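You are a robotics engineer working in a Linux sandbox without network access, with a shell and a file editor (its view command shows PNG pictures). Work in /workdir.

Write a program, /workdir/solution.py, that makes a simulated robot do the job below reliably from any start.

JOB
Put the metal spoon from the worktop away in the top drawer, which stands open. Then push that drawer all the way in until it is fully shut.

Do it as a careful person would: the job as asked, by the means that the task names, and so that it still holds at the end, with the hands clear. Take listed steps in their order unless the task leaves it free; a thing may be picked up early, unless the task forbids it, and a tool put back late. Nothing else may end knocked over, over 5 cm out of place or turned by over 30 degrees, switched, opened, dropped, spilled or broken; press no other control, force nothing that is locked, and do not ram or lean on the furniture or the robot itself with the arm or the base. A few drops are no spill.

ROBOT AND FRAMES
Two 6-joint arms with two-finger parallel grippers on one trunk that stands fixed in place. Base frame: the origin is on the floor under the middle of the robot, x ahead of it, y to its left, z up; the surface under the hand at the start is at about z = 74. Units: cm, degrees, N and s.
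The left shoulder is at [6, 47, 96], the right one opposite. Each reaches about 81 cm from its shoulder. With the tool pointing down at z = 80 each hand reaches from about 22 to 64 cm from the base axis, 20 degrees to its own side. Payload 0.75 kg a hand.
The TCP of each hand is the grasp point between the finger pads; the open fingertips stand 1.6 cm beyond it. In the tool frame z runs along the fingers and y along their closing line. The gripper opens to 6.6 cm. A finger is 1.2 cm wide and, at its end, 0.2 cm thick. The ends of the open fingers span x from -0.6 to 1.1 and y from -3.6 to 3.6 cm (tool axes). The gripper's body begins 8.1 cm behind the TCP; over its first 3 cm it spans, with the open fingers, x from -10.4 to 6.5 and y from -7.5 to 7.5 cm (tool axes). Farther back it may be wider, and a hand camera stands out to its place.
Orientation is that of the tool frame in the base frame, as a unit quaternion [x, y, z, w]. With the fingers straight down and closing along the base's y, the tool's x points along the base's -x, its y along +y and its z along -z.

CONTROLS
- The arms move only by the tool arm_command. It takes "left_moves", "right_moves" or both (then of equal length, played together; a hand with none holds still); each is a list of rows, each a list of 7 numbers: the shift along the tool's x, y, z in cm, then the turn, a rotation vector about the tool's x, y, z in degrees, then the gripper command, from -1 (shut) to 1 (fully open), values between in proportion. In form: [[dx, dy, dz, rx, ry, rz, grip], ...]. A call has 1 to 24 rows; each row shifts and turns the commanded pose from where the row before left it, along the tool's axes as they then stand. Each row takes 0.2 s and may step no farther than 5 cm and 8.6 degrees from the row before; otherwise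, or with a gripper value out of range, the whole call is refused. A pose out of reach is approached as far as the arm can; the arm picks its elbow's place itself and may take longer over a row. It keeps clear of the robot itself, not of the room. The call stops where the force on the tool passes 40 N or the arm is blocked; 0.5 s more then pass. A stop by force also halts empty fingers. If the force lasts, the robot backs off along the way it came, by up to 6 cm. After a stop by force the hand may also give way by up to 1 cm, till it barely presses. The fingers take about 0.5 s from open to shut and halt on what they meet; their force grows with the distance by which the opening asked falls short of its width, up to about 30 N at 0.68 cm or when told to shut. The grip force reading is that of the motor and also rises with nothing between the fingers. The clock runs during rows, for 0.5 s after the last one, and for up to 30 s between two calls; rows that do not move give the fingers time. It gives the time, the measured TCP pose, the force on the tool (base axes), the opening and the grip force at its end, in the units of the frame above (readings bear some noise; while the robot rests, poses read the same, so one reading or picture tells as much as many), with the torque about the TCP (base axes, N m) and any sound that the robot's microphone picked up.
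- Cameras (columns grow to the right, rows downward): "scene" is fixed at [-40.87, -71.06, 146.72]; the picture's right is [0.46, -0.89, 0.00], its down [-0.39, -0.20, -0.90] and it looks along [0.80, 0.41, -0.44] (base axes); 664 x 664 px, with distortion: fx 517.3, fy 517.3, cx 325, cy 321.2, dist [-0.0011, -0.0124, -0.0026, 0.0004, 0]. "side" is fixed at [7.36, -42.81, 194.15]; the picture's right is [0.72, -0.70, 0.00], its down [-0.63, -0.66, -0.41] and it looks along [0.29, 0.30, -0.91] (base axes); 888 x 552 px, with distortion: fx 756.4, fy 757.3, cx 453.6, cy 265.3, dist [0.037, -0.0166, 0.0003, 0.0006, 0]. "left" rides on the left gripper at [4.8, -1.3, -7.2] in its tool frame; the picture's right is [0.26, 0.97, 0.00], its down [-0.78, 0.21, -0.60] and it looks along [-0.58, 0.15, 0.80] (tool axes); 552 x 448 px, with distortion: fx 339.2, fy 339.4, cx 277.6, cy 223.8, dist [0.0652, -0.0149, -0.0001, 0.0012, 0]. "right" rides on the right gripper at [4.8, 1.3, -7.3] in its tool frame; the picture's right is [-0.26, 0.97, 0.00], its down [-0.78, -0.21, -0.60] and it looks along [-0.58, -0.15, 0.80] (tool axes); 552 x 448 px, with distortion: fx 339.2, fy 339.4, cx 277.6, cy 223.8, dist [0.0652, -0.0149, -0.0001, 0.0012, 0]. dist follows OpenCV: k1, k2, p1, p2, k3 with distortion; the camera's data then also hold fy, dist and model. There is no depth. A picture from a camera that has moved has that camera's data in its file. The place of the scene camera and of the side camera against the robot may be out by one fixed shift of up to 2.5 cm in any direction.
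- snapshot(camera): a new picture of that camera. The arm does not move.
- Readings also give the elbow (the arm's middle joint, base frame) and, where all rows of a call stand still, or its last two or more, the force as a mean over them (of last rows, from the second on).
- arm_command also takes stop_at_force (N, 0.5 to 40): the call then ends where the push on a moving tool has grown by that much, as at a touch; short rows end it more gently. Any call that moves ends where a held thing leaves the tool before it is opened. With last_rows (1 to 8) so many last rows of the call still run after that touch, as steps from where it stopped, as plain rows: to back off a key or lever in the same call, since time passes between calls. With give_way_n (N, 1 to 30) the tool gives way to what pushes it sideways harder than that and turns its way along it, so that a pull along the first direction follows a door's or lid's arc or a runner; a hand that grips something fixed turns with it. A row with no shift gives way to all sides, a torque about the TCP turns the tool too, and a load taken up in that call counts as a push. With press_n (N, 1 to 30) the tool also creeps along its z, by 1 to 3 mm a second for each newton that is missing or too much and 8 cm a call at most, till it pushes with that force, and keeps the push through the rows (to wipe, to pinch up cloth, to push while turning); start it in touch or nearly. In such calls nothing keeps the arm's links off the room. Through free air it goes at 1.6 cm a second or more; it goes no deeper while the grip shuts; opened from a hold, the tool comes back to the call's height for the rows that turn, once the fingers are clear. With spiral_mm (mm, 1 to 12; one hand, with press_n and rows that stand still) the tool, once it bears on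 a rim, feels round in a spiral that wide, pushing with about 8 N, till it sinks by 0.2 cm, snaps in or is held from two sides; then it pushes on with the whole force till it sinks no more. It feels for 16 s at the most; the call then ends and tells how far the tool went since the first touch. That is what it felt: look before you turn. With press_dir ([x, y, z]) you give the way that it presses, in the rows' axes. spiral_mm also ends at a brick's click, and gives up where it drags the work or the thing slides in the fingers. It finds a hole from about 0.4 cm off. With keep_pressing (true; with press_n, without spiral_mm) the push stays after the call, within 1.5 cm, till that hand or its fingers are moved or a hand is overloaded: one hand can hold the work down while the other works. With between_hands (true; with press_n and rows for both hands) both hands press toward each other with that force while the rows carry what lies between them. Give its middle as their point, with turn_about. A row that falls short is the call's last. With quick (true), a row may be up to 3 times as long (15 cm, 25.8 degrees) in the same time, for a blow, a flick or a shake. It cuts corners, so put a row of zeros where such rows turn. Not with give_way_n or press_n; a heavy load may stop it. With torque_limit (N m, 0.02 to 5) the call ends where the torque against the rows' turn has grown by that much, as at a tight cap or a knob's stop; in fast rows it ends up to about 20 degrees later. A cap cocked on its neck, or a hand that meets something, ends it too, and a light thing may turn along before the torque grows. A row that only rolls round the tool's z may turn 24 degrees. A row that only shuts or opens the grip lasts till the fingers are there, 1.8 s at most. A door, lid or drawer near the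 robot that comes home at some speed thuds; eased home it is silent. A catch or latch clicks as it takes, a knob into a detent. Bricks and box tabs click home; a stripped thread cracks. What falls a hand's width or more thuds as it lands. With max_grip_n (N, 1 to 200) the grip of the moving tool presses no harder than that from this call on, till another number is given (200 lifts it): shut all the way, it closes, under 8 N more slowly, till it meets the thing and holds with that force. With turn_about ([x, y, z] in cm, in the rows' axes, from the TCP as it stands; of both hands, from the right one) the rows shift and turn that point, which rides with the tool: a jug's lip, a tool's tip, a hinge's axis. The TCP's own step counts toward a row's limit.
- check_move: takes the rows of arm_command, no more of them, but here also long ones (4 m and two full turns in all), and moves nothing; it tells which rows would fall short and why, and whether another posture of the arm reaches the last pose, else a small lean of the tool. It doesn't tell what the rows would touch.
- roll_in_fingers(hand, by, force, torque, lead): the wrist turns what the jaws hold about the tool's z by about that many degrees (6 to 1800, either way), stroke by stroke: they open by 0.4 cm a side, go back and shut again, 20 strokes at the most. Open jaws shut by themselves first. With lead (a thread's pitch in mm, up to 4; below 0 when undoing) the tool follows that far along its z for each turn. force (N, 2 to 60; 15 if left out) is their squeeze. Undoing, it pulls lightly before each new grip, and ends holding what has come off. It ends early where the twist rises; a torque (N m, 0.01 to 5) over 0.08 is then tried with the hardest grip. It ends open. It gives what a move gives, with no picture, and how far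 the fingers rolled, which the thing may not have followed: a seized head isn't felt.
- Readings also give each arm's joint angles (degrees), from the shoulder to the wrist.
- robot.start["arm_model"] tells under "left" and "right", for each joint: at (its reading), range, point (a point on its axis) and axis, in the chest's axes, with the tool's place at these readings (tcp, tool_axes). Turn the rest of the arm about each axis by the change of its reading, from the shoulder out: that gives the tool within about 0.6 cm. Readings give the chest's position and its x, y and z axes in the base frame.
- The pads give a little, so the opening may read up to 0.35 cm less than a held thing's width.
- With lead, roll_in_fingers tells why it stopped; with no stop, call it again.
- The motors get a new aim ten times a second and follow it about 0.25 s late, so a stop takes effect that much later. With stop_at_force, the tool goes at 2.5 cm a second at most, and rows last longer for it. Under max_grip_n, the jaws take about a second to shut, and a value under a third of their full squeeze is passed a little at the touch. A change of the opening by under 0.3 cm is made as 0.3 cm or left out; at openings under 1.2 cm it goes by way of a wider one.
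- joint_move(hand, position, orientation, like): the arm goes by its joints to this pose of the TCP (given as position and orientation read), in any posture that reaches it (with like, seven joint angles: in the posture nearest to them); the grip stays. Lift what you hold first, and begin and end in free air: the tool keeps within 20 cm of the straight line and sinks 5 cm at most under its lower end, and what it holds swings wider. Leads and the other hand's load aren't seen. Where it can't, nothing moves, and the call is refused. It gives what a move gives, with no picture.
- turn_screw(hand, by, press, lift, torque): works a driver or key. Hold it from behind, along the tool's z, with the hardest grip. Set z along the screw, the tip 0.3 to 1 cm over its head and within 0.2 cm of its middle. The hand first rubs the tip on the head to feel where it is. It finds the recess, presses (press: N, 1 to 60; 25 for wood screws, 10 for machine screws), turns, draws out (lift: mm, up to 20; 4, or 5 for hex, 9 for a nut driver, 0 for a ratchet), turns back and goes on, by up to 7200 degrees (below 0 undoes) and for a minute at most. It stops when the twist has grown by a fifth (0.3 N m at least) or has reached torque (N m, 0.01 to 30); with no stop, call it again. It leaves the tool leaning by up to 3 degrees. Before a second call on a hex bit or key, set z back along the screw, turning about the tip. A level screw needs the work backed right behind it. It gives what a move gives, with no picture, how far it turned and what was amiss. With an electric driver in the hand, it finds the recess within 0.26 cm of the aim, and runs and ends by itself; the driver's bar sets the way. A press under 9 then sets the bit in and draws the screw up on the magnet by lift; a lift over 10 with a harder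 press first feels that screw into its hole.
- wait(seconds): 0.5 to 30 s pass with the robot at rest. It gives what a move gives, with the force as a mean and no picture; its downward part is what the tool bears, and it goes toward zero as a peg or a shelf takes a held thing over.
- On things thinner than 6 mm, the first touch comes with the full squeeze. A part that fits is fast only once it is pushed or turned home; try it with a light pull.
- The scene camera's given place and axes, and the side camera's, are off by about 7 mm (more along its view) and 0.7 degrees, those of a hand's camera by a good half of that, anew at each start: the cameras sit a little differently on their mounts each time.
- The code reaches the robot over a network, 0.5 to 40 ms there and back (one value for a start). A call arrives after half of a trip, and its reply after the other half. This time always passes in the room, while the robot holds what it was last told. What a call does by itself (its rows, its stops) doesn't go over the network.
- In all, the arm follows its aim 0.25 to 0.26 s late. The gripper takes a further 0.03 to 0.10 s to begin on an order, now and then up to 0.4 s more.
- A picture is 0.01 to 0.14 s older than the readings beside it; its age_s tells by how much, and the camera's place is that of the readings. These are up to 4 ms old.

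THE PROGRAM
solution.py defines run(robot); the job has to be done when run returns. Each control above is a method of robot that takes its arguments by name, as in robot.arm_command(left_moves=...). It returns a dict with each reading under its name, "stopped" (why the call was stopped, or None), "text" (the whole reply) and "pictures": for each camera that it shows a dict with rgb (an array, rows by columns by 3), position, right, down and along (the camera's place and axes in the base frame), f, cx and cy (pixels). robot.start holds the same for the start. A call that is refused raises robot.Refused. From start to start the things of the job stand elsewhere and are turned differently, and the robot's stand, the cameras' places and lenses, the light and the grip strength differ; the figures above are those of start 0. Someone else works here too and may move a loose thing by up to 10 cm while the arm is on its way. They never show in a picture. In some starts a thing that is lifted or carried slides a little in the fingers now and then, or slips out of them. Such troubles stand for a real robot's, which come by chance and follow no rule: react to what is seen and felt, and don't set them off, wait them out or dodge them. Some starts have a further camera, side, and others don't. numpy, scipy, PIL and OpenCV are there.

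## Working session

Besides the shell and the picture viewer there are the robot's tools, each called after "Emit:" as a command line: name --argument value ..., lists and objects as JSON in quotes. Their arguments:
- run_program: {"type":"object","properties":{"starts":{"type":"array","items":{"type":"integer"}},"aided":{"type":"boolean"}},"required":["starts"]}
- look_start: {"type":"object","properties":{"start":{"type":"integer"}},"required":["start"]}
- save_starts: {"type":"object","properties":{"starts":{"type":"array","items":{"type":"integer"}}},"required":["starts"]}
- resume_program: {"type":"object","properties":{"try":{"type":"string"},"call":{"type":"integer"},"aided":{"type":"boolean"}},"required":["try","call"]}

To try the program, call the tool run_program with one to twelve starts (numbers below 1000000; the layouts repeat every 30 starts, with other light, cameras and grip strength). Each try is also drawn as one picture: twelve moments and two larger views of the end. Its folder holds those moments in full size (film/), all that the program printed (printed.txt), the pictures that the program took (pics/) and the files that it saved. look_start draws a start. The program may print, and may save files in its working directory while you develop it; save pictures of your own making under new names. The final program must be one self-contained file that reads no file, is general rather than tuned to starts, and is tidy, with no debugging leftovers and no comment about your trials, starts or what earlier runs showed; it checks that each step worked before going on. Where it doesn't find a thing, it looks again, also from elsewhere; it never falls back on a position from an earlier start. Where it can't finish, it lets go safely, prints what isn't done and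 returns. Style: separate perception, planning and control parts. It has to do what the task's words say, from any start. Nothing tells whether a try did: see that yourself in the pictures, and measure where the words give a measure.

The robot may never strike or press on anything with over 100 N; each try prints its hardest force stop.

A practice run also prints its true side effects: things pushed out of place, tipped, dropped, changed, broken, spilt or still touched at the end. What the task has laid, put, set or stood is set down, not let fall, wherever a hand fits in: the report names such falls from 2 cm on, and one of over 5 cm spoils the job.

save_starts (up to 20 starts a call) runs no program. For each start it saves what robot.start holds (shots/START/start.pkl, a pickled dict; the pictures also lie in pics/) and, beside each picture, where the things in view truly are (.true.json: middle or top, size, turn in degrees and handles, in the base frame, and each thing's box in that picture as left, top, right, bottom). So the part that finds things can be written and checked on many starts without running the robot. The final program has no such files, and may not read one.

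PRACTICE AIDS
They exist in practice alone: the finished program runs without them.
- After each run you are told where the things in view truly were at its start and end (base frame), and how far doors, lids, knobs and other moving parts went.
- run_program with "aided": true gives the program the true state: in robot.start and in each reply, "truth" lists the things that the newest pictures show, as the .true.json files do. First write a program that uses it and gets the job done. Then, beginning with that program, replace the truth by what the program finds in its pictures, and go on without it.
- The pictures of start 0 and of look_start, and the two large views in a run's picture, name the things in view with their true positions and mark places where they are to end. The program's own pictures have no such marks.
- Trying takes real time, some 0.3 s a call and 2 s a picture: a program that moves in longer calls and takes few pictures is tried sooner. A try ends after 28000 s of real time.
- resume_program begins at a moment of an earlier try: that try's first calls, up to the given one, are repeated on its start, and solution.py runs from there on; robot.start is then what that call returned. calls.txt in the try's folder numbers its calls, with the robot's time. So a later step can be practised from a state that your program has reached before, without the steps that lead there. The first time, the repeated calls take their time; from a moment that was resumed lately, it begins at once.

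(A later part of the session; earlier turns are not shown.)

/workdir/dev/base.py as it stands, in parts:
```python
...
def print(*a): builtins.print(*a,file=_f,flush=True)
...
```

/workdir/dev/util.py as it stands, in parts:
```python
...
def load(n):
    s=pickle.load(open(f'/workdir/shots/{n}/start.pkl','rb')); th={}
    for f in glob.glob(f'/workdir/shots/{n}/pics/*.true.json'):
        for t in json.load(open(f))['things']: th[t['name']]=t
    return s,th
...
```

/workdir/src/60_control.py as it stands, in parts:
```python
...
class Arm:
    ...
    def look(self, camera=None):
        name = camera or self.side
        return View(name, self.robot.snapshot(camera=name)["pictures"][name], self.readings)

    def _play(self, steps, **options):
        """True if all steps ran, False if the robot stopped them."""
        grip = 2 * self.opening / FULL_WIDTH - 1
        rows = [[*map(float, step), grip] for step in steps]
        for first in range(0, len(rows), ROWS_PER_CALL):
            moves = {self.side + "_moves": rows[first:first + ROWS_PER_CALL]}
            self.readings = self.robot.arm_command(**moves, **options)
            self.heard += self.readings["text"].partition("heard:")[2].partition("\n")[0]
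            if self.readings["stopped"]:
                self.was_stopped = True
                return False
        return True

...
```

Emit:
run_program --starts '[9012,9013,9014,9015,9016,9017,9018,9019,9020,9021,9022,9023]'

```text
start 9012: the program ran to its end; ended at 107 s after 59 calls; force stops 0; side effects: none; picture: runs/030_start9012/film.png
truly, at the start (base frame, cm): spoon middle [40.5, -45.9, 91.9], turned -60.0 degrees; top sink unit drawer inside top [58.4, -15.3, 76.8], turned -135.0 degrees; top sink unit drawer middle [53.7, -10.6, 78.7], slid to 32.0 (shut 0.0, open 47.5); tub of dish soap paste middle [65.0, -49.4, 92.7], turned -135.0 degrees; oven glove middle [78.7, -24.8, 92.4], turned -130.0 degrees
truly, at the end (base frame, cm): spoon middle [65.0, -36.5, 77.7], turned 46.0 degrees; top sink unit drawer middle [76.3, -33.3, 78.7], slid to -0.0 (shut 0.0, open 47.5)
truly, parts that move: top sink unit drawer slides from 0 (shut) to 475 (open) mm: 320 at the start, 0 to 320 on the way, -0 at the end; second sink unit drawer slides from 0 (shut) to 475 (open) mm: 0 at the start, 0 to 0 on the way, 0 at the end; third sink unit drawer slides from 0 (shut) to 475 (open) mm: 0 at the start, 0 to 0 on the way, 0 at the end
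The spoon lies in the top drawer, and the drawer is shut.

start 9013: the program ran to its end; ended at 131 s after 66 calls; force stops 0; side effects: none; picture: runs/030_start9013/film.png
truly, at the start (base frame, cm): spoon middle [43.7, -49.3, 91.9], turned -177.0 degrees; top sink unit drawer inside top [58.4, -15.3, 76.8], turned -135.0 degrees; top sink unit drawer middle [53.7, -10.6, 78.7], slid to 32.0 (shut 0.0, open 47.5)
truly, at the end (base frame, cm): spoon middle [65.6, -36.1, 77.7], turned 43.0 degrees; top sink unit drawer middle [76.3, -33.3, 78.7], slid to -0.0 (shut 0.0, open 47.5)
truly, parts that move: top sink unit drawer slides from 0 (shut) to 475 (open) mm: 320 at the start, -0 to 320 on the way, -0 at the end; second sink unit drawer slides from 0 (shut) to 475 (open) mm: 0 at the start, 0 to 0 on the way, 0 at the end; third sink unit drawer slides from 0 (shut) to 475 (open) mm: 0 at the start, 0 to 0 on the way, 0 at the end
The spoon lies in the top drawer, and the drawer is shut.

start 9014: the program ran to its end; ended at 96 s after 51 calls; force stops 0; side effects: none; picture: runs/030_start9014/film.png
truly, at the start (base frame, cm): spoon middle [42.2, -37.3, 91.9], turned 52.0 degrees; top sink unit drawer inside top [58.4, -15.3, 76.8], turned -135.0 degrees; top sink unit drawer middle [53.7, -10.6, 78.7], slid to 32.0 (shut 0.0, open 47.5); tub of dish soap paste middle [64.1, -48.5, 92.7], turned -135.0 degrees
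truly, at the end (base frame, cm): spoon middle [65.3, -36.9, 77.7], turned 45.0 degrees; top sink unit drawer middle [76.3, -33.3, 78.7], slid to -0.0 (shut 0.0, open 47.5)
truly, parts that move: top sink unit drawer slides from 0 (shut) to 475 (open) mm: 320 at the start, 0 to 320 on the way, -0 at the end; second sink unit drawer slides from 0 (shut) to 475 (open) mm: 0 at the start, 0 to 0 on the way, 0 at the end; third sink unit drawer slides from 0 (shut) to 475 (open) mm: 0 at the start, 0 to 0 on the way, 0 at the end
The spoon lies in the top drawer, and the drawer is shut.

start 9015: the program ran to its end; ended at 96 s after 51 calls; force stops 0; side effects: none; picture: runs/030_start9015/film.png
truly, at the start (base frame, cm): spoon middle [52.0, -36.3, 91.9], turned -22.0 degrees; top sink unit drawer inside top [61.9, -11.8, 76.8], turned -135.0 degrees; top sink unit drawer middle [57.2, -7.1, 78.7], slid to 32.0 (shut 0.0, open 47.5); tub of dish soap paste middle [68.3, -45.7, 92.7], turned -135.0 degrees
truly, at the end (base frame, cm): spoon middle [68.5, -32.9, 77.7], turned 44.0 degrees; top sink unit drawer middle [79.9, -29.7, 78.7], slid to -0.0 (shut 0.0, open 47.5)
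truly, parts that move: top sink unit drawer slides from 0 (shut) to 475 (open) mm: 320 at the start, -0 to 320 on the way, -0 at the end; second sink unit drawer slides from 0 (shut) to 475 (open) mm: 0 at the start, 0 to 0 on the way, 0 at the end; third sink unit drawer slides from 0 (shut) to 475 (open) mm: 0 at the start, 0 to 0 on the way, 0 at the end
The spoon lies in the top drawer, and the drawer is shut.

start 9016: the program ran to its end; ended at 111 s after 54 calls; force stops 0; side effects: none; picture: runs/030_start9016/film.png
truly, at the start (base frame, cm): spoon middle [54.8, -38.5, 91.9], turned -114.0 degrees; top sink unit drawer inside top [61.9, -11.8, 76.8], turned -135.0 degrees; top sink unit drawer middle [57.2, -7.1, 78.7], slid to 32.0 (shut 0.0, open 47.5); tap spout middle [47.9, -93.5, 118.2], turned to 0.0 degrees (shut 0.0, open 60.0)
truly, at the end (base frame, cm): spoon middle [69.2, -32.6, 77.7], turned 16.0 degrees; top sink unit drawer middle [79.9, -29.7, 78.7], slid to -0.0 (shut 0.0, open 47.5)
truly, parts that move: top sink unit drawer slides from 0 (shut) to 475 (open) mm: 320 at the start, -0 to 320 on the way, -0 at the end; tap spout turns from 0 (shut) to 60 (open) degrees: 0 at the start, 0 to 0 on the way, 0 at the end; second sink unit drawer slides from 0 (shut) to 475 (open) mm: 0 at the start, 0 to 0 on the way, 0 at the end; third sink unit drawer slides from 0 (shut) to 475 (open) mm: 0 at the start, 0 to 0 on the way, 0 at the end
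The spoon lies in the top drawer, and the drawer is shut.

start 9017: the program ran to its end; ended at 94 s after 52 calls; force stops 0; side effects: none; picture: runs/030_start9017/film.png
truly, at the start (base frame, cm): spoon middle [50.6, -39.6, 91.9], turned 40.0 degrees; top sink unit drawer inside top [61.9, -11.8, 76.8], turned -135.0 degrees; top sink unit drawer middle [57.2, -7.1, 78.7], slid to 32.0 (shut 0.0, open 47.5); tub of dish soap paste middle [66.1, -43.5, 92.7], turned -135.0 degrees
truly, at the end (base frame, cm): spoon middle [69.7, -32.0, 77.7], turned 48.0 degrees; top sink unit drawer middle [79.9, -29.7, 78.7], slid to -0.0 (shut 0.0, open 47.5)
truly, parts that move: top sink unit drawer slides from 0 (shut) to 475 (open) mm: 320 at the start, -0 to 320 on the way, -0 at the end; second sink unit drawer slides from 0 (shut) to 475 (open) mm: 0 at the start, 0 to 0 on the way, 0 at the end; third sink unit drawer slides from 0 (shut) to 475 (open) mm: 0 at the start, 0 to 0 on the way, 0 at the end
The spoon lies in the top drawer, and the drawer is shut.

start 9018: the program ran to its end; ended at 146 s after 88 calls; force stops 0; side effects: none; picture: runs/030_start9018/film.png
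truly, at the start (base frame, cm): spoon middle [54.2, -43.9, 91.9], turned -102.0 degrees; top sink unit drawer inside top [61.9, -11.8, 76.8], turned -135.0 degrees; top sink unit drawer middle [57.2, -7.1, 78.7], slid to 32.0 (shut 0.0, open 47.5); tub of dish soap paste middle [73.5, -45.2, 92.7], turned -135.0 degrees
truly, at the end (base frame, cm): spoon middle [66.5, -35.4, 77.6], turned 45.0 degrees; top sink unit drawer middle [79.9, -29.7, 78.7], slid to -0.0 (shut 0.0, open 47.5)
truly, parts that move: top sink unit drawer slides from 0 (shut) to 475 (open) mm: 320 at the start, -0 to 320 on the way, -0 at the end; second sink unit drawer slides from 0 (shut) to 475 (open) mm: 0 at the start, 0 to 0 on the way, 0 at the end; third sink unit drawer slides from 0 (shut) to 475 (open) mm: 0 at the start, 0 to 0 on the way, 0 at the end
Not done: set the spoon down (it fell in and could not be taken again).
The spoon lies in the top drawer, and the drawer is shut.

start 9019: the program ran to its end; ended at 104 s after 56 calls; force stops 0; side effects: none; picture: runs/030_start9019/film.png
truly, at the start (base frame, cm): spoon middle [33.2, -48.6, 91.9], turned 35.0 degrees; top sink unit drawer inside top [58.4, -15.3, 76.8], turned -135.0 degrees; top sink unit drawer middle [53.7, -10.6, 78.7], slid to 32.0 (shut 0.0, open 47.5)
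truly, at the end (base frame, cm): top sink unit drawer middle [76.3, -33.3, 78.7], slid to -0.0 (shut 0.0, open 47.5)
truly, parts that move: top sink unit drawer slides from 0 (shut) to 475 (open) mm: 320 at the start, 0 to 320 on the way, -0 at the end; second sink unit drawer slides from 0 (shut) to 475 (open) mm: 0 at the start, 0 to 0 on the way, 0 at the end; third sink unit drawer slides from 0 (shut) to 475 (open) mm: 0 at the start, 0 to 0 on the way, 0 at the end
The spoon lies in the top drawer, and the drawer is shut.

start 9020: the program ran to its end; ended at 96 s after 51 calls; force stops 0; side effects: none; picture: runs/030_start9020/film.png
truly, at the start (base frame, cm): spoon middle [46.8, -44.5, 91.9], turned 17.0 degrees; top sink unit drawer inside top [61.9, -11.8, 76.8], turned -135.0 degrees; top sink unit drawer middle [57.2, -7.1, 78.7], slid to 32.0 (shut 0.0, open 47.5); tub of dish soap paste middle [73.0, -45.8, 92.7], turned -135.0 degrees
truly, at the end (base frame, cm): spoon middle [69.5, -31.5, 77.7], turned 45.0 degrees; top sink unit drawer middle [79.9, -29.7, 78.7], slid to -0.0 (shut 0.0, open 47.5)
truly, parts that move: top sink unit drawer slides from 0 (shut) to 475 (open) mm: 320 at the start, 0 to 320 on the way, -0 at the end; second sink unit drawer slides from 0 (shut) to 475 (open) mm: 0 at the start, 0 to 0 on the way, 0 at the end; third sink unit drawer slides from 0 (shut) to 475 (open) mm: 0 at the start, 0 to 0 on the way, 0 at the end
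The spoon lies in the top drawer, and the drawer is shut.

start 9021: the program ran to its end; ended at 98 s after 52 calls; force stops 0; side effects: none; picture: runs/030_start9021/film.png
truly, at the start (base frame, cm): spoon middle [53.9, -41.2, 91.9], turned -82.0 degrees; top sink unit drawer inside top [58.4, -15.3, 76.8], turned -135.0 degrees; top sink unit drawer middle [53.7, -10.6, 78.7], slid to 32.0 (shut 0.0, open 47.5); tub of dish soap paste middle [64.6, -54.2, 92.7], turned -135.0 degrees
truly, at the end (base frame, cm): spoon middle [65.5, -37.4, 77.7], turned 44.0 degrees; top sink unit drawer middle [76.3, -33.3, 78.7], slid to -0.0 (shut 0.0, open 47.5)
truly, parts that move: top sink unit drawer slides from 0 (shut) to 475 (open) mm: 320 at the start, -0 to 323.5 on the way, -0 at the end; second sink unit drawer slides from 0 (shut) to 475 (open) mm: 0 at the start, 0 to 0 on the way, 0 at the end; third sink unit drawer slides from 0 (shut) to 475 (open) mm: 0 at the start, 0 to 0 on the way, 0 at the end
The spoon lies in the top drawer, and the drawer is shut.

start 9022: the program ran to its end; ended at 97 s after 51 calls; force stops 0; side effects: none; picture: runs/030_start9022/film.png
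truly, at the start (base frame, cm): spoon middle [41.5, -47.2, 91.9], turned -49.0 degrees; top sink unit drawer inside top [58.4, -15.3, 76.8], turned -135.0 degrees; top sink unit drawer middle [53.7, -10.6, 78.7], slid to 32.0 (shut 0.0, open 47.5); tub of dish soap paste middle [64.9, -49.4, 92.7], turned -135.0 degrees
truly, at the end (base frame, cm): spoon middle [66.7, -35.2, 77.7], turned 46.0 degrees; top sink unit drawer middle [76.3, -33.3, 78.7], slid to -0.0 (shut 0.0, open 47.5)
truly, parts that move: top sink unit drawer slides from 0 (shut) to 475 (open) mm: 320 at the start, 0 to 322 on the way, -0 at the end; second sink unit drawer slides from 0 (shut) to 475 (open) mm: 0 at the start, 0 to 0 on the way, 0 at the end
The spoon lies in the top drawer, and the drawer is shut.

start 9023: the program ran to its end; ended at 113 s after 56 calls; force stops 0; side effects: none; picture: runs/030_start9023/film.png
truly, at the start (base frame, cm): spoon middle [50.6, -44.6, 91.9], turned 165.0 degrees; top sink unit drawer inside top [65.4, -15.3, 76.8], turned -135.0 degrees; top sink unit drawer middle [60.8, -10.6, 78.7], slid to 32.0 (shut 0.0, open 47.5)
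truly, at the end (base frame, cm): spoon middle [73.5, -37.8, 77.7], turned 34.0 degrees; top sink unit drawer middle [83.4, -33.3, 78.7], slid to -0.0 (shut 0.0, open 47.5)
truly, parts that move: top sink unit drawer slides from 0 (shut) to 475 (open) mm: 320 at the start, 0 to 322.2 on the way, -0 at the end; second sink unit drawer slides from 0 (shut) to 475 (open) mm: 0 at the start, 0 to 0 on the way, 0 at the end; third sink unit drawer slides from 0 (shut) to 475 (open) mm: 0 at the start, 0 to 0 on the way, 0 at the end
The spoon lies in the top drawer, and the drawer is shut.
```

Emit:
run_program --starts '[9024,9025,9026,9027,9028,9029,9040,9045,9047,9076,9087,9100]'

```text
start 9024: the program ran to its end; ended at 102 s after 50 calls; force stops 0; side effects: none; picture: runs/031_start9024/film.png
truly, at the start (base frame, cm): spoon middle [50.2, -34.8, 91.9], turned -91.0 degrees; top sink unit drawer inside top [61.9, -11.8, 76.8], turned -135.0 degrees; top sink unit drawer middle [57.2, -7.1, 78.7], slid to 32.0 (shut 0.0, open 47.5); tap spout middle [47.9, -93.5, 118.2], turned to 0.0 degrees (shut 0.0, open 60.0); tap lever middle [49.2, -103.2, 98.2], turned to 0.0 degrees (shut 0.0, open 40.0); plug middle [66.5, -85.2, 92.6], turned -135.0 degrees
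truly, at the end (base frame, cm): spoon middle [69.3, -33.1, 77.7], turned 43.0 degrees; top sink unit drawer middle [79.9, -29.7, 78.7], slid to -0.0 (shut 0.0, open 47.5)
truly, parts that move: top sink unit drawer slides from 0 (shut) to 475 (open) mm: 320 at the start, 0 to 320 on the way, -0 at the end; tap spout turns from 0 (shut) to 60 (open) degrees: 0 at the start, 0 to 0 on the way, 0 at the end; tap lever turns from 0 (shut) to 40 (open) degrees: 0 at the start, 0 to 0 on the way, 0 at the end; second sink unit drawer slides from 0 (shut) to 475 (open) mm: 0 at the start, 0 to 0 on the way, 0 at the end; third sink unit drawer slides from 0 (shut) to 475 (open) mm: 0 at the start, 0 to 0 on the way, 0 at the end
The spoon lies in the top drawer, and the drawer is shut.

start 9025: the program ran to its end; ended at 100 s after 53 calls; force stops 0; side effects: none; picture: runs/031_start9025/film.png
truly, at the start (base frame, cm): spoon middle [51.0, -38.8, 91.9], turned 63.0 degrees; top sink unit drawer inside top [58.4, -15.3, 76.8], turned -135.0 degrees; top sink unit drawer middle [53.7, -10.6, 78.7], slid to 32.0 (shut 0.0, open 47.5)
truly, at the end (base frame, cm): spoon middle [66.7, -34.8, 77.7], turned 37.0 degrees; top sink unit drawer middle [76.3, -33.3, 78.7], slid to -0.0 (shut 0.0, open 47.5)
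truly, parts that move: top sink unit drawer slides from 0 (shut) to 475 (open) mm: 320 at the start, 0 to 320 on the way, -0 at the end; second sink unit drawer slides from 0 (shut) to 475 (open) mm: 0 at the start, 0 to 0 on the way, 0 at the end; third sink unit drawer slides from 0 (shut) to 475 (open) mm: 0 at the start, 0 to 0 on the way, 0 at the end
The spoon lies in the top drawer, and the drawer is shut.

start 9026: the program ran to its end; ended at 115 s after 59 calls; force stops 0; side effects: none; picture: runs/031_start9026/film.png
truly, at the start (base frame, cm): spoon middle [50.6, -33.2, 91.9], turned -79.0 degrees; top sink unit drawer inside top [58.4, -15.3, 76.8], turned -135.0 degrees; top sink unit drawer middle [53.7, -10.6, 78.7], slid to 32.0 (shut 0.0, open 47.5)
truly, at the end (base frame, cm): spoon middle [66.7, -35.1, 77.7], turned 45.0 degrees; top sink unit drawer middle [76.3, -33.3, 78.7], slid to -0.0 (shut 0.0, open 47.5)
truly, parts that move: top sink unit drawer slides from 0 (shut) to 475 (open) mm: 320 at the start, -0 to 320 on the way, -0 at the end; second sink unit drawer slides from 0 (shut) to 475 (open) mm: 0 at the start, 0 to 0 on the way, 0 at the end
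The spoon lies in the top drawer, and the drawer is shut.

start 9027: the program ran to its end; ended at 101 s after 53 calls; force stops 0; side effects: none; picture: runs/031_start9027/film.png
truly, at the start (base frame, cm): spoon middle [51.1, -44.2, 91.9], turned -103.0 degrees; top sink unit drawer inside top [58.4, -15.3, 76.8], turned -135.0 degrees; top sink unit drawer middle [53.7, -10.6, 78.7], slid to 32.0 (shut 0.0, open 47.5); tub of dish soap paste middle [61.7, -57.1, 92.7], turned -135.0 degrees
truly, at the end (base frame, cm): spoon middle [64.9, -36.7, 77.7], turned 40.0 degrees; top sink unit drawer middle [76.3, -33.3, 78.7], slid to -0.0 (shut 0.0, open 47.5)
truly, parts that move: top sink unit drawer slides from 0 (shut) to 475 (open) mm: 320 at the start, 0 to 320 on the way, -0 at the end; second sink unit drawer slides from 0 (shut) to 475 (open) mm: 0 at the start, 0 to 0 on the way, 0 at the end; third sink unit drawer slides from 0 (shut) to 475 (open) mm: 0 at the start, 0 to 0 on the way, 0 at the end
The spoon lies in the top drawer, and the drawer is shut.

start 9028: the program ran to its end; ended at 111 s after 60 calls; force stops 0; side effects: none; picture: runs/031_start9028/film.png
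truly, at the start (base frame, cm): spoon middle [54.0, -35.2, 91.9], turned 121.0 degrees; top sink unit drawer inside top [61.9, -11.8, 76.8], turned -135.0 degrees; top sink unit drawer middle [57.2, -7.1, 78.7], slid to 32.0 (shut 0.0, open 47.5)
truly, at the end (base frame, cm): spoon middle [69.2, -32.6, 77.7], turned 44.0 degrees; top sink unit drawer middle [79.9, -29.7, 78.7], slid to -0.0 (shut 0.0, open 47.5)
truly, parts that move: top sink unit drawer slides from 0 (shut) to 475 (open) mm: 320 at the start, 0 to 320 on the way, -0 at the end; second sink unit drawer slides from 0 (shut) to 475 (open) mm: 0 at the start, 0 to 0 on the way, 0 at the end; third sink unit drawer slides from 0 (shut) to 475 (open) mm: 0 at the start, 0 to 0 on the way, 0 at the end
The spoon lies in the top drawer, and the drawer is shut.

start 9029: the program ran to its end; ended at 93 s after 50 calls; force stops 0; side effects: none; picture: runs/031_start9029/film.png
truly, at the start (base frame, cm): spoon middle [47.0, -47.7, 91.9], turned 6.0 degrees; top sink unit drawer inside top [61.9, -18.9, 76.8], turned -135.0 degrees; top sink unit drawer middle [57.2, -14.2, 78.7], slid to 32.0 (shut 0.0, open 47.5)
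truly, at the end (base frame, cm): spoon middle [69.2, -39.7, 77.7], turned 45.0 degrees; top sink unit drawer middle [79.9, -36.8, 78.7], slid to -0.0 (shut 0.0, open 47.5)
truly, parts that move: top sink unit drawer slides from 0 (shut) to 475 (open) mm: 320 at the start, -0 to 320 on the way, -0 at the end; second sink unit drawer slides from 0 (shut) to 475 (open) mm: 0 at the start, 0 to 0 on the way, 0 at the end; third sink unit drawer slides from 0 (shut) to 475 (open) mm: 0 at the start, 0 to 0 on the way, 0 at the end
The spoon lies in the top drawer, and the drawer is shut.

start 9040: the program ran to its end; ended at 105 s after 58 calls; force stops 0; side effects: none; picture: runs/031_start9040/film.png
truly, at the start (base frame, cm): spoon middle [48.9, -46.7, 91.9], turned 61.0 degrees; top sink unit drawer inside top [58.4, -15.3, 76.8], turned -135.0 degrees; top sink unit drawer middle [53.7, -10.6, 78.7], slid to 32.0 (shut 0.0, open 47.5); tub of dish soap paste middle [64.1, -48.5, 92.7], turned -135.0 degrees; oven glove middle [78.7, -24.8, 92.4], turned -130.0 degrees
truly, at the end (base frame, cm): spoon middle [66.1, -35.5, 77.7], turned 45.0 degrees; top sink unit drawer middle [76.3, -33.3, 78.7], slid to -0.0 (shut 0.0, open 47.5)
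truly, parts that move: top sink unit drawer slides from 0 (shut) to 475 (open) mm: 320 at the start, 0 to 320 on the way, -0 at the end; tap spout turns from 0 (shut) to 60 (open) degrees: 0 at the start, 0 to 0 on the way, 0 at the end; second sink unit drawer slides from 0 (shut) to 475 (open) mm: 0 at the start, 0 to 0 on the way, 0 at the end; third sink unit drawer slides from 0 (shut) to 475 (open) mm: 0 at the start, 0 to 0 on the way, 0 at the end
The spoon lies in the top drawer, and the drawer is shut.

start 9045: the program ran to its end; ended at 104 s after 57 calls; force stops 0; side effects: none; picture: runs/031_start9045/film.png
truly, at the start (base frame, cm): spoon middle [52.1, -36.3, 91.9], turned -22.0 degrees; top sink unit drawer inside top [61.9, -11.8, 76.8], turned -135.0 degrees; top sink unit drawer middle [57.2, -7.1, 78.7], slid to 32.0 (shut 0.0, open 47.5); tub of dish soap paste middle [68.3, -45.7, 92.7], turned -135.0 degrees
truly, at the end (base frame, cm): spoon middle [69.4, -32.9, 77.7], turned 44.0 degrees; top sink unit drawer middle [79.9, -29.7, 78.7], slid to -0.0 (shut 0.0, open 47.5)
truly, parts that move: top sink unit drawer slides from 0 (shut) to 475 (open) mm: 320 at the start, 0 to 320 on the way, -0 at the end; second sink unit drawer slides from 0 (shut) to 475 (open) mm: 0 at the start, 0 to 0 on the way, 0 at the end; third sink unit drawer slides from 0 (shut) to 475 (open) mm: 0 at the start, 0 to 0 on the way, 0 at the end
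The spoon lies in the top drawer, and the drawer is shut.

start 9047: the program ran to its end; ended at 97 s after 50 calls; force stops 0; side effects: none; picture: runs/031_start9047/film.png
truly, at the start (base frame, cm): spoon middle [50.6, -39.6, 91.9], turned 40.0 degrees; top sink unit drawer inside top [61.9, -11.8, 76.8], turned -135.0 degrees; top sink unit drawer middle [57.2, -7.1, 78.7], slid to 32.0 (shut 0.0, open 47.5); tub of dish soap paste middle [66.1, -43.5, 92.7], turned -135.0 degrees
truly, at the end (base frame, cm): spoon middle [66.4, -35.3, 77.7], turned 47.0 degrees; top sink unit drawer middle [79.9, -29.7, 78.7], slid to -0.0 (shut 0.0, open 47.5)
truly, parts that move: top sink unit drawer slides from 0 (shut) to 475 (open) mm: 320 at the start, 0 to 320 on the way, -0 at the end; second sink unit drawer slides from 0 (shut) to 475 (open) mm: 0 at the start, 0 to 0 on the way, 0 at the end; third sink unit drawer slides from 0 (shut) to 475 (open) mm: 0 at the start, 0 to 0 on the way, 0 at the end
The spoon lies in the top drawer, and the drawer is shut.

start 9076: the program ran to its end; ended at 105 s after 52 calls; force stops 0; side effects: none; picture: runs/031_start9076/film.png
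truly, at the start (base frame, cm): spoon middle [54.8, -38.5, 91.9], turned -114.0 degrees; top sink unit drawer inside top [61.9, -11.8, 76.8], turned -135.0 degrees; top sink unit drawer middle [57.2, -7.1, 78.7], slid to 32.0 (shut 0.0, open 47.5); tap spout middle [47.9, -93.5, 118.2], turned to 0.0 degrees (shut 0.0, open 60.0); tap lever middle [49.2, -103.2, 98.2], turned to 0.0 degrees (shut 0.0, open 40.0)
truly, at the end (base frame, cm): spoon middle [69.5, -32.7, 77.7], turned 41.0 degrees; top sink unit drawer middle [79.9, -29.7, 78.7], slid to -0.0 (shut 0.0, open 47.5)
truly, parts that move: top sink unit drawer slides from 0 (shut) to 475 (open) mm: 320 at the start, 0 to 320 on the way, -0 at the end; tap spout turns from 0 (shut) to 60 (open) degrees: 0 at the start, 0 to 0 on the way, 0 at the end; tap lever turns from 0 (shut) to 40 (open) degrees: 0 at the start, 0 to 0 on the way, 0 at the end; second sink unit drawer slides from 0 (shut) to 475 (open) mm: 0 at the start, 0 to 0 on the way, 0 at the end; third sink unit drawer slides from 0 (shut) to 475 (open) mm: 0 at the start, 0 to 0 on the way, 0 at the end
The spoon lies in the top drawer, and the drawer is shut.

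start 9087: the program ran to its end; ended at 100 s after 52 calls; force stops 0; side effects: none; picture: runs/031_start9087/film.png
truly, at the start (base frame, cm): spoon middle [51.1, -44.2, 91.9], turned -103.0 degrees; top sink unit drawer inside top [58.4, -15.3, 76.8], turned -135.0 degrees; top sink unit drawer middle [53.7, -10.6, 78.7], slid to 32.0 (shut 0.0, open 47.5); tub of dish soap paste middle [61.7, -57.1, 92.7], turned -135.0 degrees; oven glove middle [78.7, -24.8, 92.4], turned -130.0 degrees
truly, at the end (base frame, cm): spoon middle [65.4, -37.2, 77.7], turned 34.0 degrees; top sink unit drawer middle [76.3, -33.3, 78.7], slid to -0.0 (shut 0.0, open 47.5)
truly, parts that move: top sink unit drawer slides from 0 (shut) to 475 (open) mm: 320 at the start, 0 to 320 on the way, -0 at the end; second sink unit drawer slides from 0 (shut) to 475 (open) mm: 0 at the start, 0 to 0 on the way, 0 at the end; third sink unit drawer slides from 0 (shut) to 475 (open) mm: 0 at the start, 0 to 0 on the way, 0 at the end
The spoon lies in the top drawer, and the drawer is shut.

start 9100: the program ran to its end; ended at 97 s after 51 calls; force stops 0; side effects: none; picture: runs/031_start9100/film.png
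truly, at the start (base frame, cm): spoon middle [48.9, -46.7, 91.9], turned 61.0 degrees; top sink unit drawer inside top [58.4, -15.3, 76.8], turned -135.0 degrees; top sink unit drawer middle [53.7, -10.6, 78.7], slid to 32.0 (shut 0.0, open 47.5)
truly, at the end (base frame, cm): spoon middle [66.6, -35.9, 77.7], turned 44.0 degrees; top sink unit drawer middle [76.3, -33.3, 78.7], slid to -0.0 (shut 0.0, open 47.5)
truly, parts that move: top sink unit drawer slides from 0 (shut) to 475 (open) mm: 320 at the start, -0 to 320 on the way, -0 at the end; second sink unit drawer slides from 0 (shut) to 475 (open) mm: 0 at the start, 0 to 0 on the way, 0 at the end; third sink unit drawer slides from 0 (shut) to 475 (open) mm: 0 at the start, 0 to 0 on the way, 0 at the end
The spoon lies in the top drawer, and the drawer is shut.
```

```bash
cd /workdir; cat runs/030_start9018/calls.txt | tr '\n' ';' | sed 's/arm_command/A/g; s/snapshot/S/g'; echo; python - <<'E'
import json,glob,cv2,numpy as np
fs=sorted(glob.glob('runs/030_start9018/pics/*_right.json'))
ims=[]
for f in fs:
    j=json.load(open(f)); print(f.split('/')[-1],np.round(j['position'],1),np.round(j['along'],2))
    im=cv2.imread(f[:-4]+'png'); cv2.putText(im,f.split('/')[-1][:3],(5,20),0,0.7,(0,0,255),2); ims.append(cv2.resize(im,(375,304)))
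while len(ims)%5: ims.append(np.zeros_like(ims[0]))
cv2.imwrite('v/a.png',np.vstack([np.hstack(ims[i:i+5]) for i in range(0,len(ims),5)]))
E
ls runs/030_start9018/film
```

```text
1 2.6 s A;2 2.6 s S;3 4.6 s A;4 4.6 s S;5 4.6 s S;6 4.7 s S;7 6.2 s S;8 12.0 s A;9 12.0 s S;10 14.4 s A;11 14.4 s S;12 16.8 s A;13 16.8 s S;14 18.5 s A;15 18.6 s S;16 20.5 s A;17 22.6 s A;18 24.8 s A;19 26.9 s A;20 29.0 s A;21 29.0 s S;22 30.7 s A;23 32.0 s A;24 33.8 s A;25 39.1 s A;26 41.6 s A;27 43.9 s A;28 46.1 s A;29 48.2 s A;30 50.3 s A;31 52.4 s A;32 54.5 s A;33 56.6 s A;34 58.8 s A;35 60.9 s A;36 63.0 s A;37 65.1 s A;38 67.2 s A;39 69.4 s A;40 70.1 s A;41 71.4 s A;42 74.1 s A;43 75.7 s A;44 75.8 s S;45 77.8 s A;46 77.8 s S;47 79.6 s A;48 80.7 s A;49 80.7 s S;50 83.3 s A;51 83.3 s S;52 85.3 s A;53 86.6 s A;54 86.6 s S;55 89.1 s A;56 89.1 s S;57 91.1 s A;58 92.2 s A;59 92.2 s S;60 94.2 s A;61 94.2 s S;62 96.0 s A;63 97.2 s A;64 97.2 s S;65 99.4 s A;66 99.4 s S;67 101.2 s A;68 102.3 s A;69 102.3 s S;70 105.1 s A;71 105.1 s S;72 107.1 s A;73 108.4 s A;74 108.4 s S;75 112.7 s A;76 118.0 s A;77 120.7 s A;78 122.8 s A;79 125.0 s A;80 127.1 s A;81 129.2 s A;82 131.3 s A;83 133.4 s A;84 135.5 s A;85 137.7 s A;86 139.8 s A;87 141.5 s A;88 145.8 s A;
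000_right.json [ 33.3 -28.5 115.1] [ 0.57 -0.15 -0.81]
004_right.json [ 25.5 -25.6 126. ] [ 0.52  0.3  -0.8 ]
010_right.json [ 55.8 -34.2 116.7] [-0.15 -0.54 -0.83]
012_right.json [ 57.4 -35.4 109.7] [-0.23 -0.55 -0.81]
014_right.json [ 57.2 -39.5 102.8] [-0.27 -0.55 -0.79]
017_right.json [ 56.5 -40.7 104.8] [-0.24 -0.54 -0.8 ]
024_right.json [ 56.3 -40.7 100. ] [-0.21 -0.54 -0.81]
054_right.json [ 34.  -19.4 111.6] [ 0.54  0.3  -0.79]
057_right.json [ 32.5 -21.6 103.4] [ 0.51  0.34 -0.79]
060_right.json [ 28.8 -23.8 111.2] [ 0.53  0.29 -0.8 ]
063_right.json [ 37.1 -26.2 102.4] [ 0.32  0.5  -0.8 ]
066_right.json [ 28.3 -24.2 111.5] [ 0.53  0.3  -0.79]
069_right.json [ 27.7 -17.8 102.2] [ 0.65  0.23 -0.72]
072_right.json [ 28.8 -23.8 111.3] [ 0.53  0.3  -0.79]
075_right.json [ 32.7 -22.6 103.3] [ 0.48  0.39 -0.79]
078_right.json [ 28.5 -23.7 110.9] [ 0.52  0.29 -0.8 ]
081_right.json [ 32.5 -22.  103.1] [ 0.49  0.37 -0.79]
084_right.json [ 29.  -23.6 111. ] [ 0.52  0.29 -0.8 ]
087_right.json [ 37.6 -25.3 102.8] [ 0.32  0.5  -0.81]
090_right.json [ 28.5 -23.4 111.6] [ 0.53  0.29 -0.79]
00_0s.png
01_6s.png
02_19s.png
03_39s.png
04_52s.png
05_65s.png
06_78s.png
07_89s.png
08_99s.png
09_121s.png
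10_136s.png
11_146s.png
```

View /workdir/v/a.png

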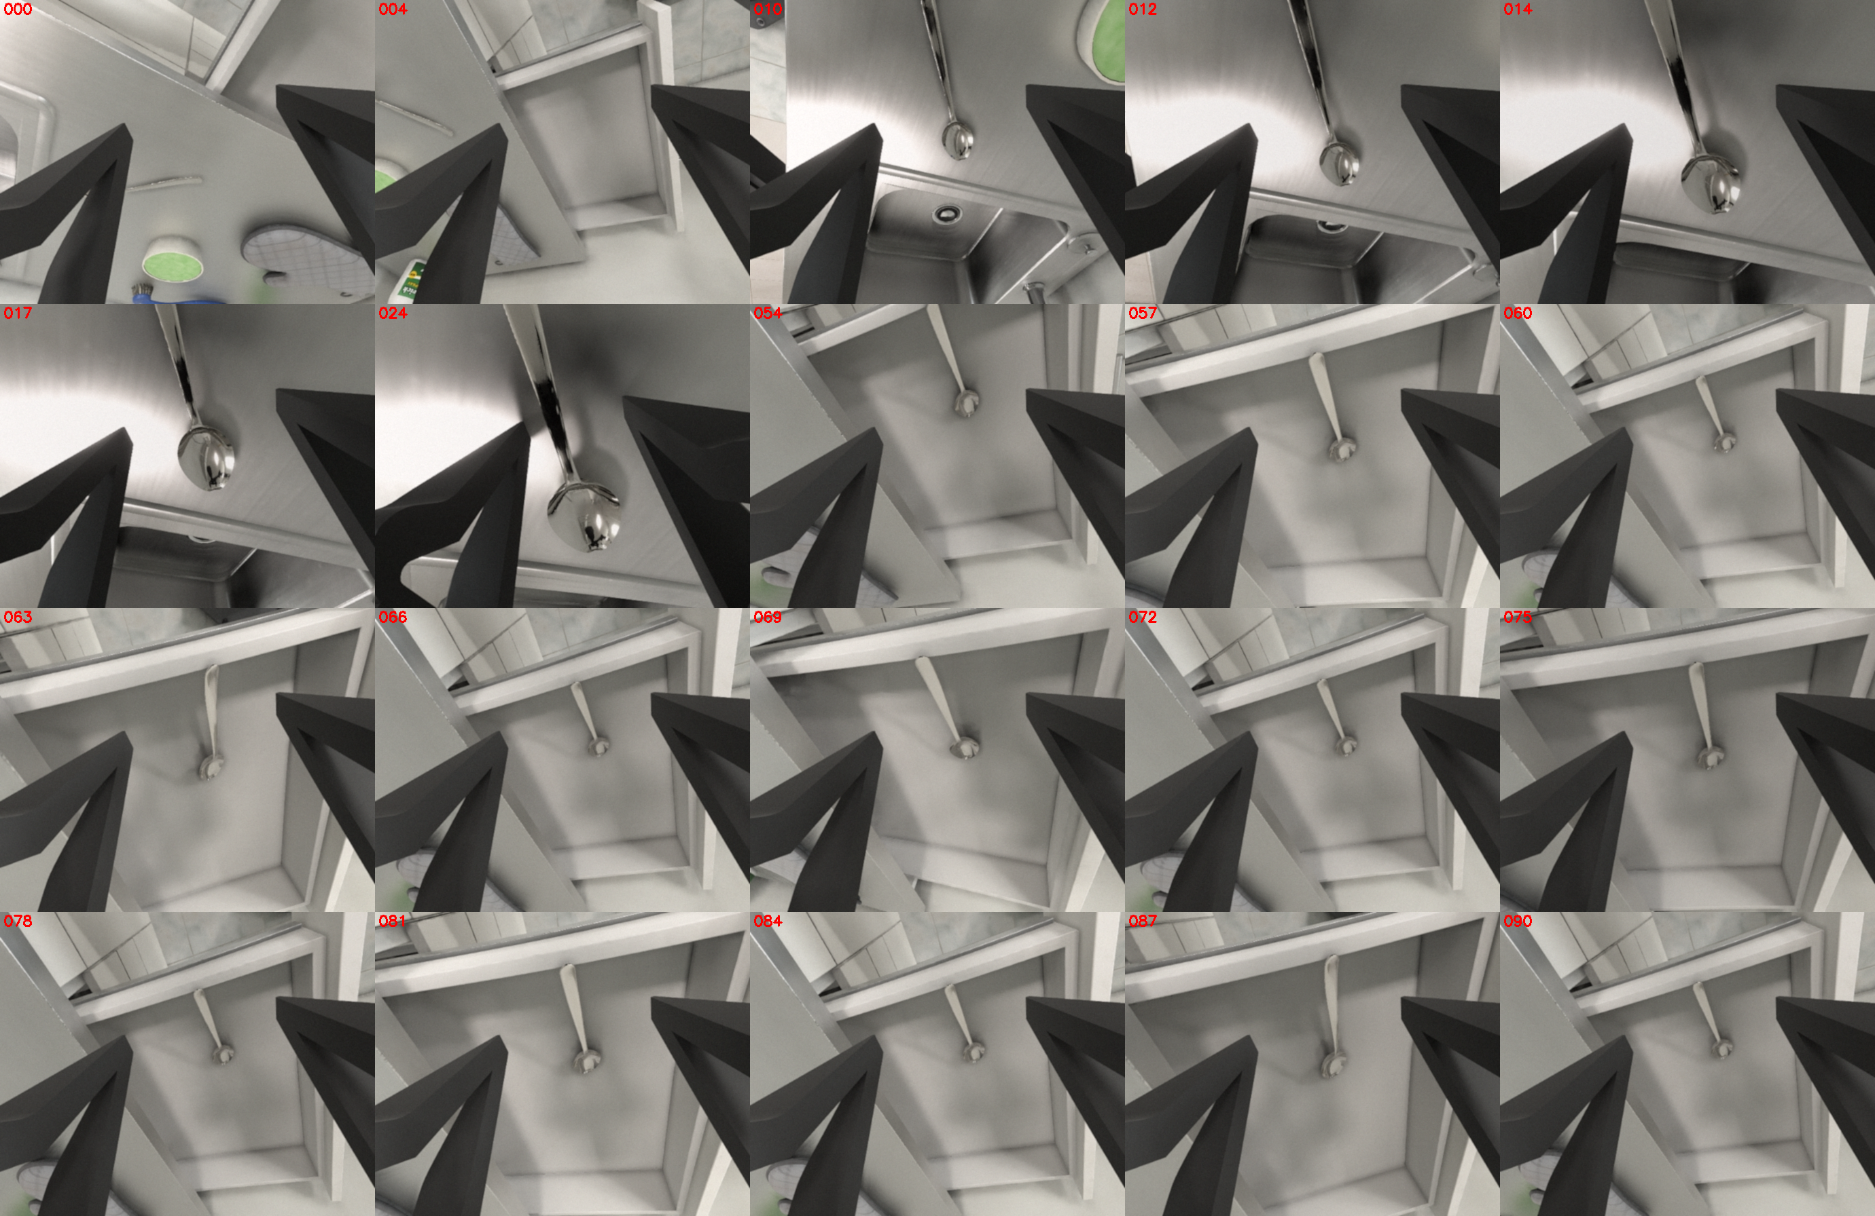

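View /workdir/runs/030_start9018/film.png

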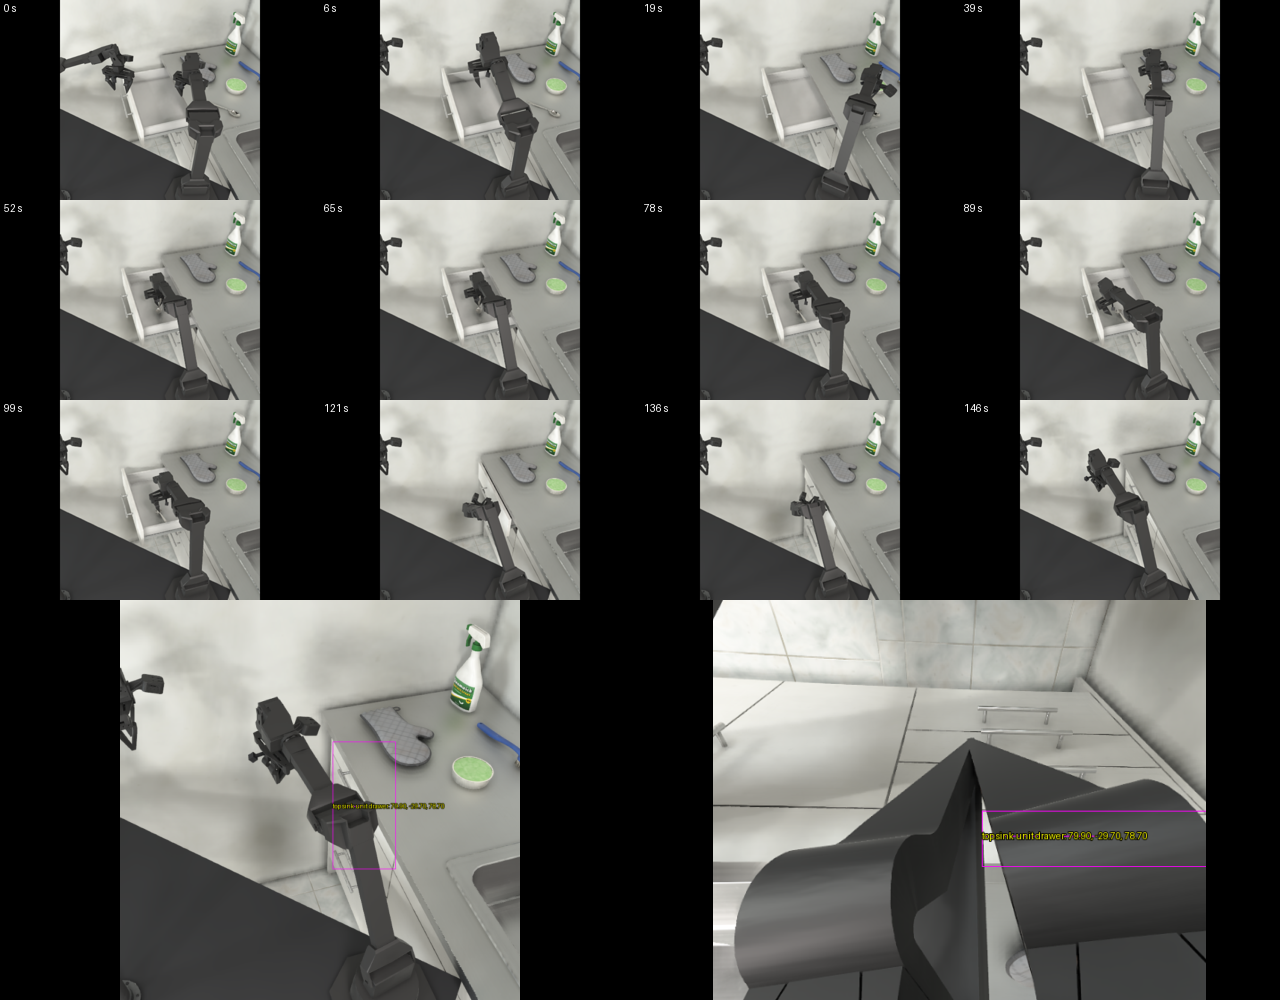

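```bash
cd /workdir && sha1sum solution.py && wc -l src/*.py && cat src/00_head.py src/50_plan.py
```

```text
8db60003a878806e0402717418f3ad9f47a49edc  solution.py
   17 src/00_head.py
   93 src/10_geometry.py
   82 src/20_views.py
  151 src/30_unit.py
  149 src/40_spoon.py
  125 src/50_plan.py
  105 src/60_control.py
  255 src/70_job.py
  977 total
"""Put the metal spoon away in the open top drawer, then push the drawer shut.

Parts: geometry, perception (pictures to places), planning (places to poses),
control (poses to robot calls) and the job that ties them together.
Lengths are in cm, angles in degrees, forces in N.
"""
import contextlib
import copy
import itertools
from typing import NamedTuple

import cv2
import numpy as np
from scipy import ndimage
from scipy.spatial.transform import Rotation


# ------------------------------------------------------------------ planning

WRIST_TO_TCP, WRIST_REACH, ROLL_LIMIT = 20.0, 58.0, 170.0
GRIPPER_BODY = np.array([[x, y, -8.1] for x in (-10.4, 6.5) for y in (-7.5, 7.5)])
CLEAR_Z = WORKTOP_Z + 9.5
GRIP_X = 1.0
LAY_V, PUSH_V, PUSH_Z = -8.0, -15.0, 82.5
HOME_U = FRONT_U - TIP_BEYOND
NO_LEAN = np.zeros(3)


class Pose(NamedTuple):
    """The fingers point down but for the lean; the camera looks toward the heading."""
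    position: np.ndarray
    heading: float
    lean: np.ndarray

    def axes(self):
        ahead = level(self.heading)
        upright = np.column_stack([-ahead, np.cross(UP, ahead), -UP])
        return Rotation.from_rotvec(np.cross(self.lean, UP), degrees=True).as_matrix() @ upright

    def behind(self, distance):
        """The point so far back along the line of the fingers."""
        return self.position - distance * self.axes()[:, 2]

    def aim(self, z):
        """Where the line of the fingers meets this height."""
        return self.behind((self.position[2] - z) / self.axes()[2, 2])


def grip_error(pose, spoon):
    """How far the fingers are off the grip: along the handle, across it, and turned."""
    miss = pose.aim(spoon.middle[2] + HANDLE_MIDDLE_Z) - spoon.point(GRIP_X)
    along, across, _ = level_axes(spoon.heading) @ miss
    return np.abs([along, across, wrap(pose.heading - spoon.heading)])


class Planner:
    """Poses for the arm that hangs from this shoulder."""

    def __init__(self, shoulder):
        self.shoulder = shoulder

    def distance(self, point):
        return np.hypot(*(point - self.shoulder)[:2])

    def outward(self, point):
        return bearing(point - self.shoulder)

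    def reaching(self, point, heading, lean=NO_LEAN, standoff=0.0):
        """Fingers aimed at the point: leant outward as the reach needs, within the wrist's roll."""
        for extra in range(45):
            pose = Pose(point, heading, lean + extra * level(self.outward(point)))
            wrist = pose.behind(standoff + WRIST_TO_TCP)
            if np.linalg.norm(wrist - self.shoulder) < WRIST_REACH:
                break
        arm = self.outward(wrist)
        roll = np.clip(wrap(heading - arm), -ROLL_LIMIT, ROLL_LIMIT)
        return Pose(pose.behind(standoff), arm + roll, pose.lean)

    @staticmethod
    def same_roll(goal, pose):
        """The goal, but not if it takes the wrist the long way round."""
        if abs(goal.heading - pose.heading) < 90:
            return goal
        return goal._replace(heading=pose.heading)

    def above(self, pose, lean=NO_LEAN):
        return self.reaching(at_height(pose.position, CLEAR_Z), pose.heading, lean)

    def drawn_in(self, direction, radius, rise):
        return self.reaching(self.shoulder + radius * level(direction) + rise * UP, direction)

    def looking_at(self, spot, swing=0.0):
        """A pose from which the hand's camera sees all round the spot."""
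        heading = self.outward(spot) + swing
        place = spot - 12 * level(heading)
        radius = np.clip(self.distance(place), 26, 37 if spot[2] == WORKTOP_Z else 44)
        place = self.shoulder + radius * level(self.outward(place))
        return self.reaching(at_height(place, spot[2] + 27), heading)

    def search_spots(self, unit):
        """Places on the worktop that the arm can reach, nearest first, then the drawer."""
        spots = [unit.to_base(u, v, WORKTOP_Z) for u in (10, 28) for v in range(-46, 20, 16)]
        spots = [spot for spot in spots if 28 < self.distance(spot) < 66]
        return sorted(spots, key=self.distance) + [self.laying_spot(unit)]

    def over_handle(self, spoon, standoff=0.0, setback=0.0, slant=0.0):
        """Fingers across the handle and aimed at it, so the camera sees the bowl between them."""
        point = spoon.point(GRIP_X - setback) + HANDLE_MIDDLE_Z * UP
        return self.reaching(point, spoon.heading, slant * level(spoon.heading + 90), standoff)

    def fits_in_drawer(self, unit, spoon):
        """Whether the gripper can go down to a spoon that lies in the drawer, and lift it."""
        pose = self.over_handle(spoon)
        body = pose.position + GRIPPER_BODY @ pose.axes().T
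        u, v, _ = unit.to_local(np.vstack([body, spoon.point(-SPOON_HALF)]))
        return ((u > BOX_U - unit.opening + 1) & (u < -2) & (np.abs(v) < BOX_HALF + 2)).all()

    @staticmethod
    def laying_spot(unit):
        return unit.to_base((FRONT_BACK_U - unit.opening) / 2, LAY_V, BOX_FLOOR_Z)

    def over_drawer(self, unit, z):
        return self.reaching(at_height(self.laying_spot(unit), z), unit.heading + 90)

    def before_edge(self, unit):
        """Where the spoon, turned already, leaves the worktop with the drawer below it."""
        return self.reaching(unit.to_base(7, LAY_V - 2, CLEAR_Z), unit.heading + 90)

    def pushing(self, unit, u):
        """Fingertips toward the drawer's front, ever flatter so as to pass under the worktop."""
        lean = np.interp(u, [-24, -6], [25, 65]) * level(unit.heading)
        return self.reaching(unit.to_base(u, PUSH_V, PUSH_Z), unit.heading + 90, lean)

    def closing(self, unit):
        """Poses from before the open drawer's front to a little short of home."""
        return [self.pushing(unit, HOME_U - 5 - out) for out in np.linspace(unit.opening, 0, 8)]

    def resting(self, unit):
        """Clear of the unit, in front of it."""
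        return self.reaching(unit.to_base(-25, PUSH_V, CLEAR_Z + 4), unit.heading + 20)
```

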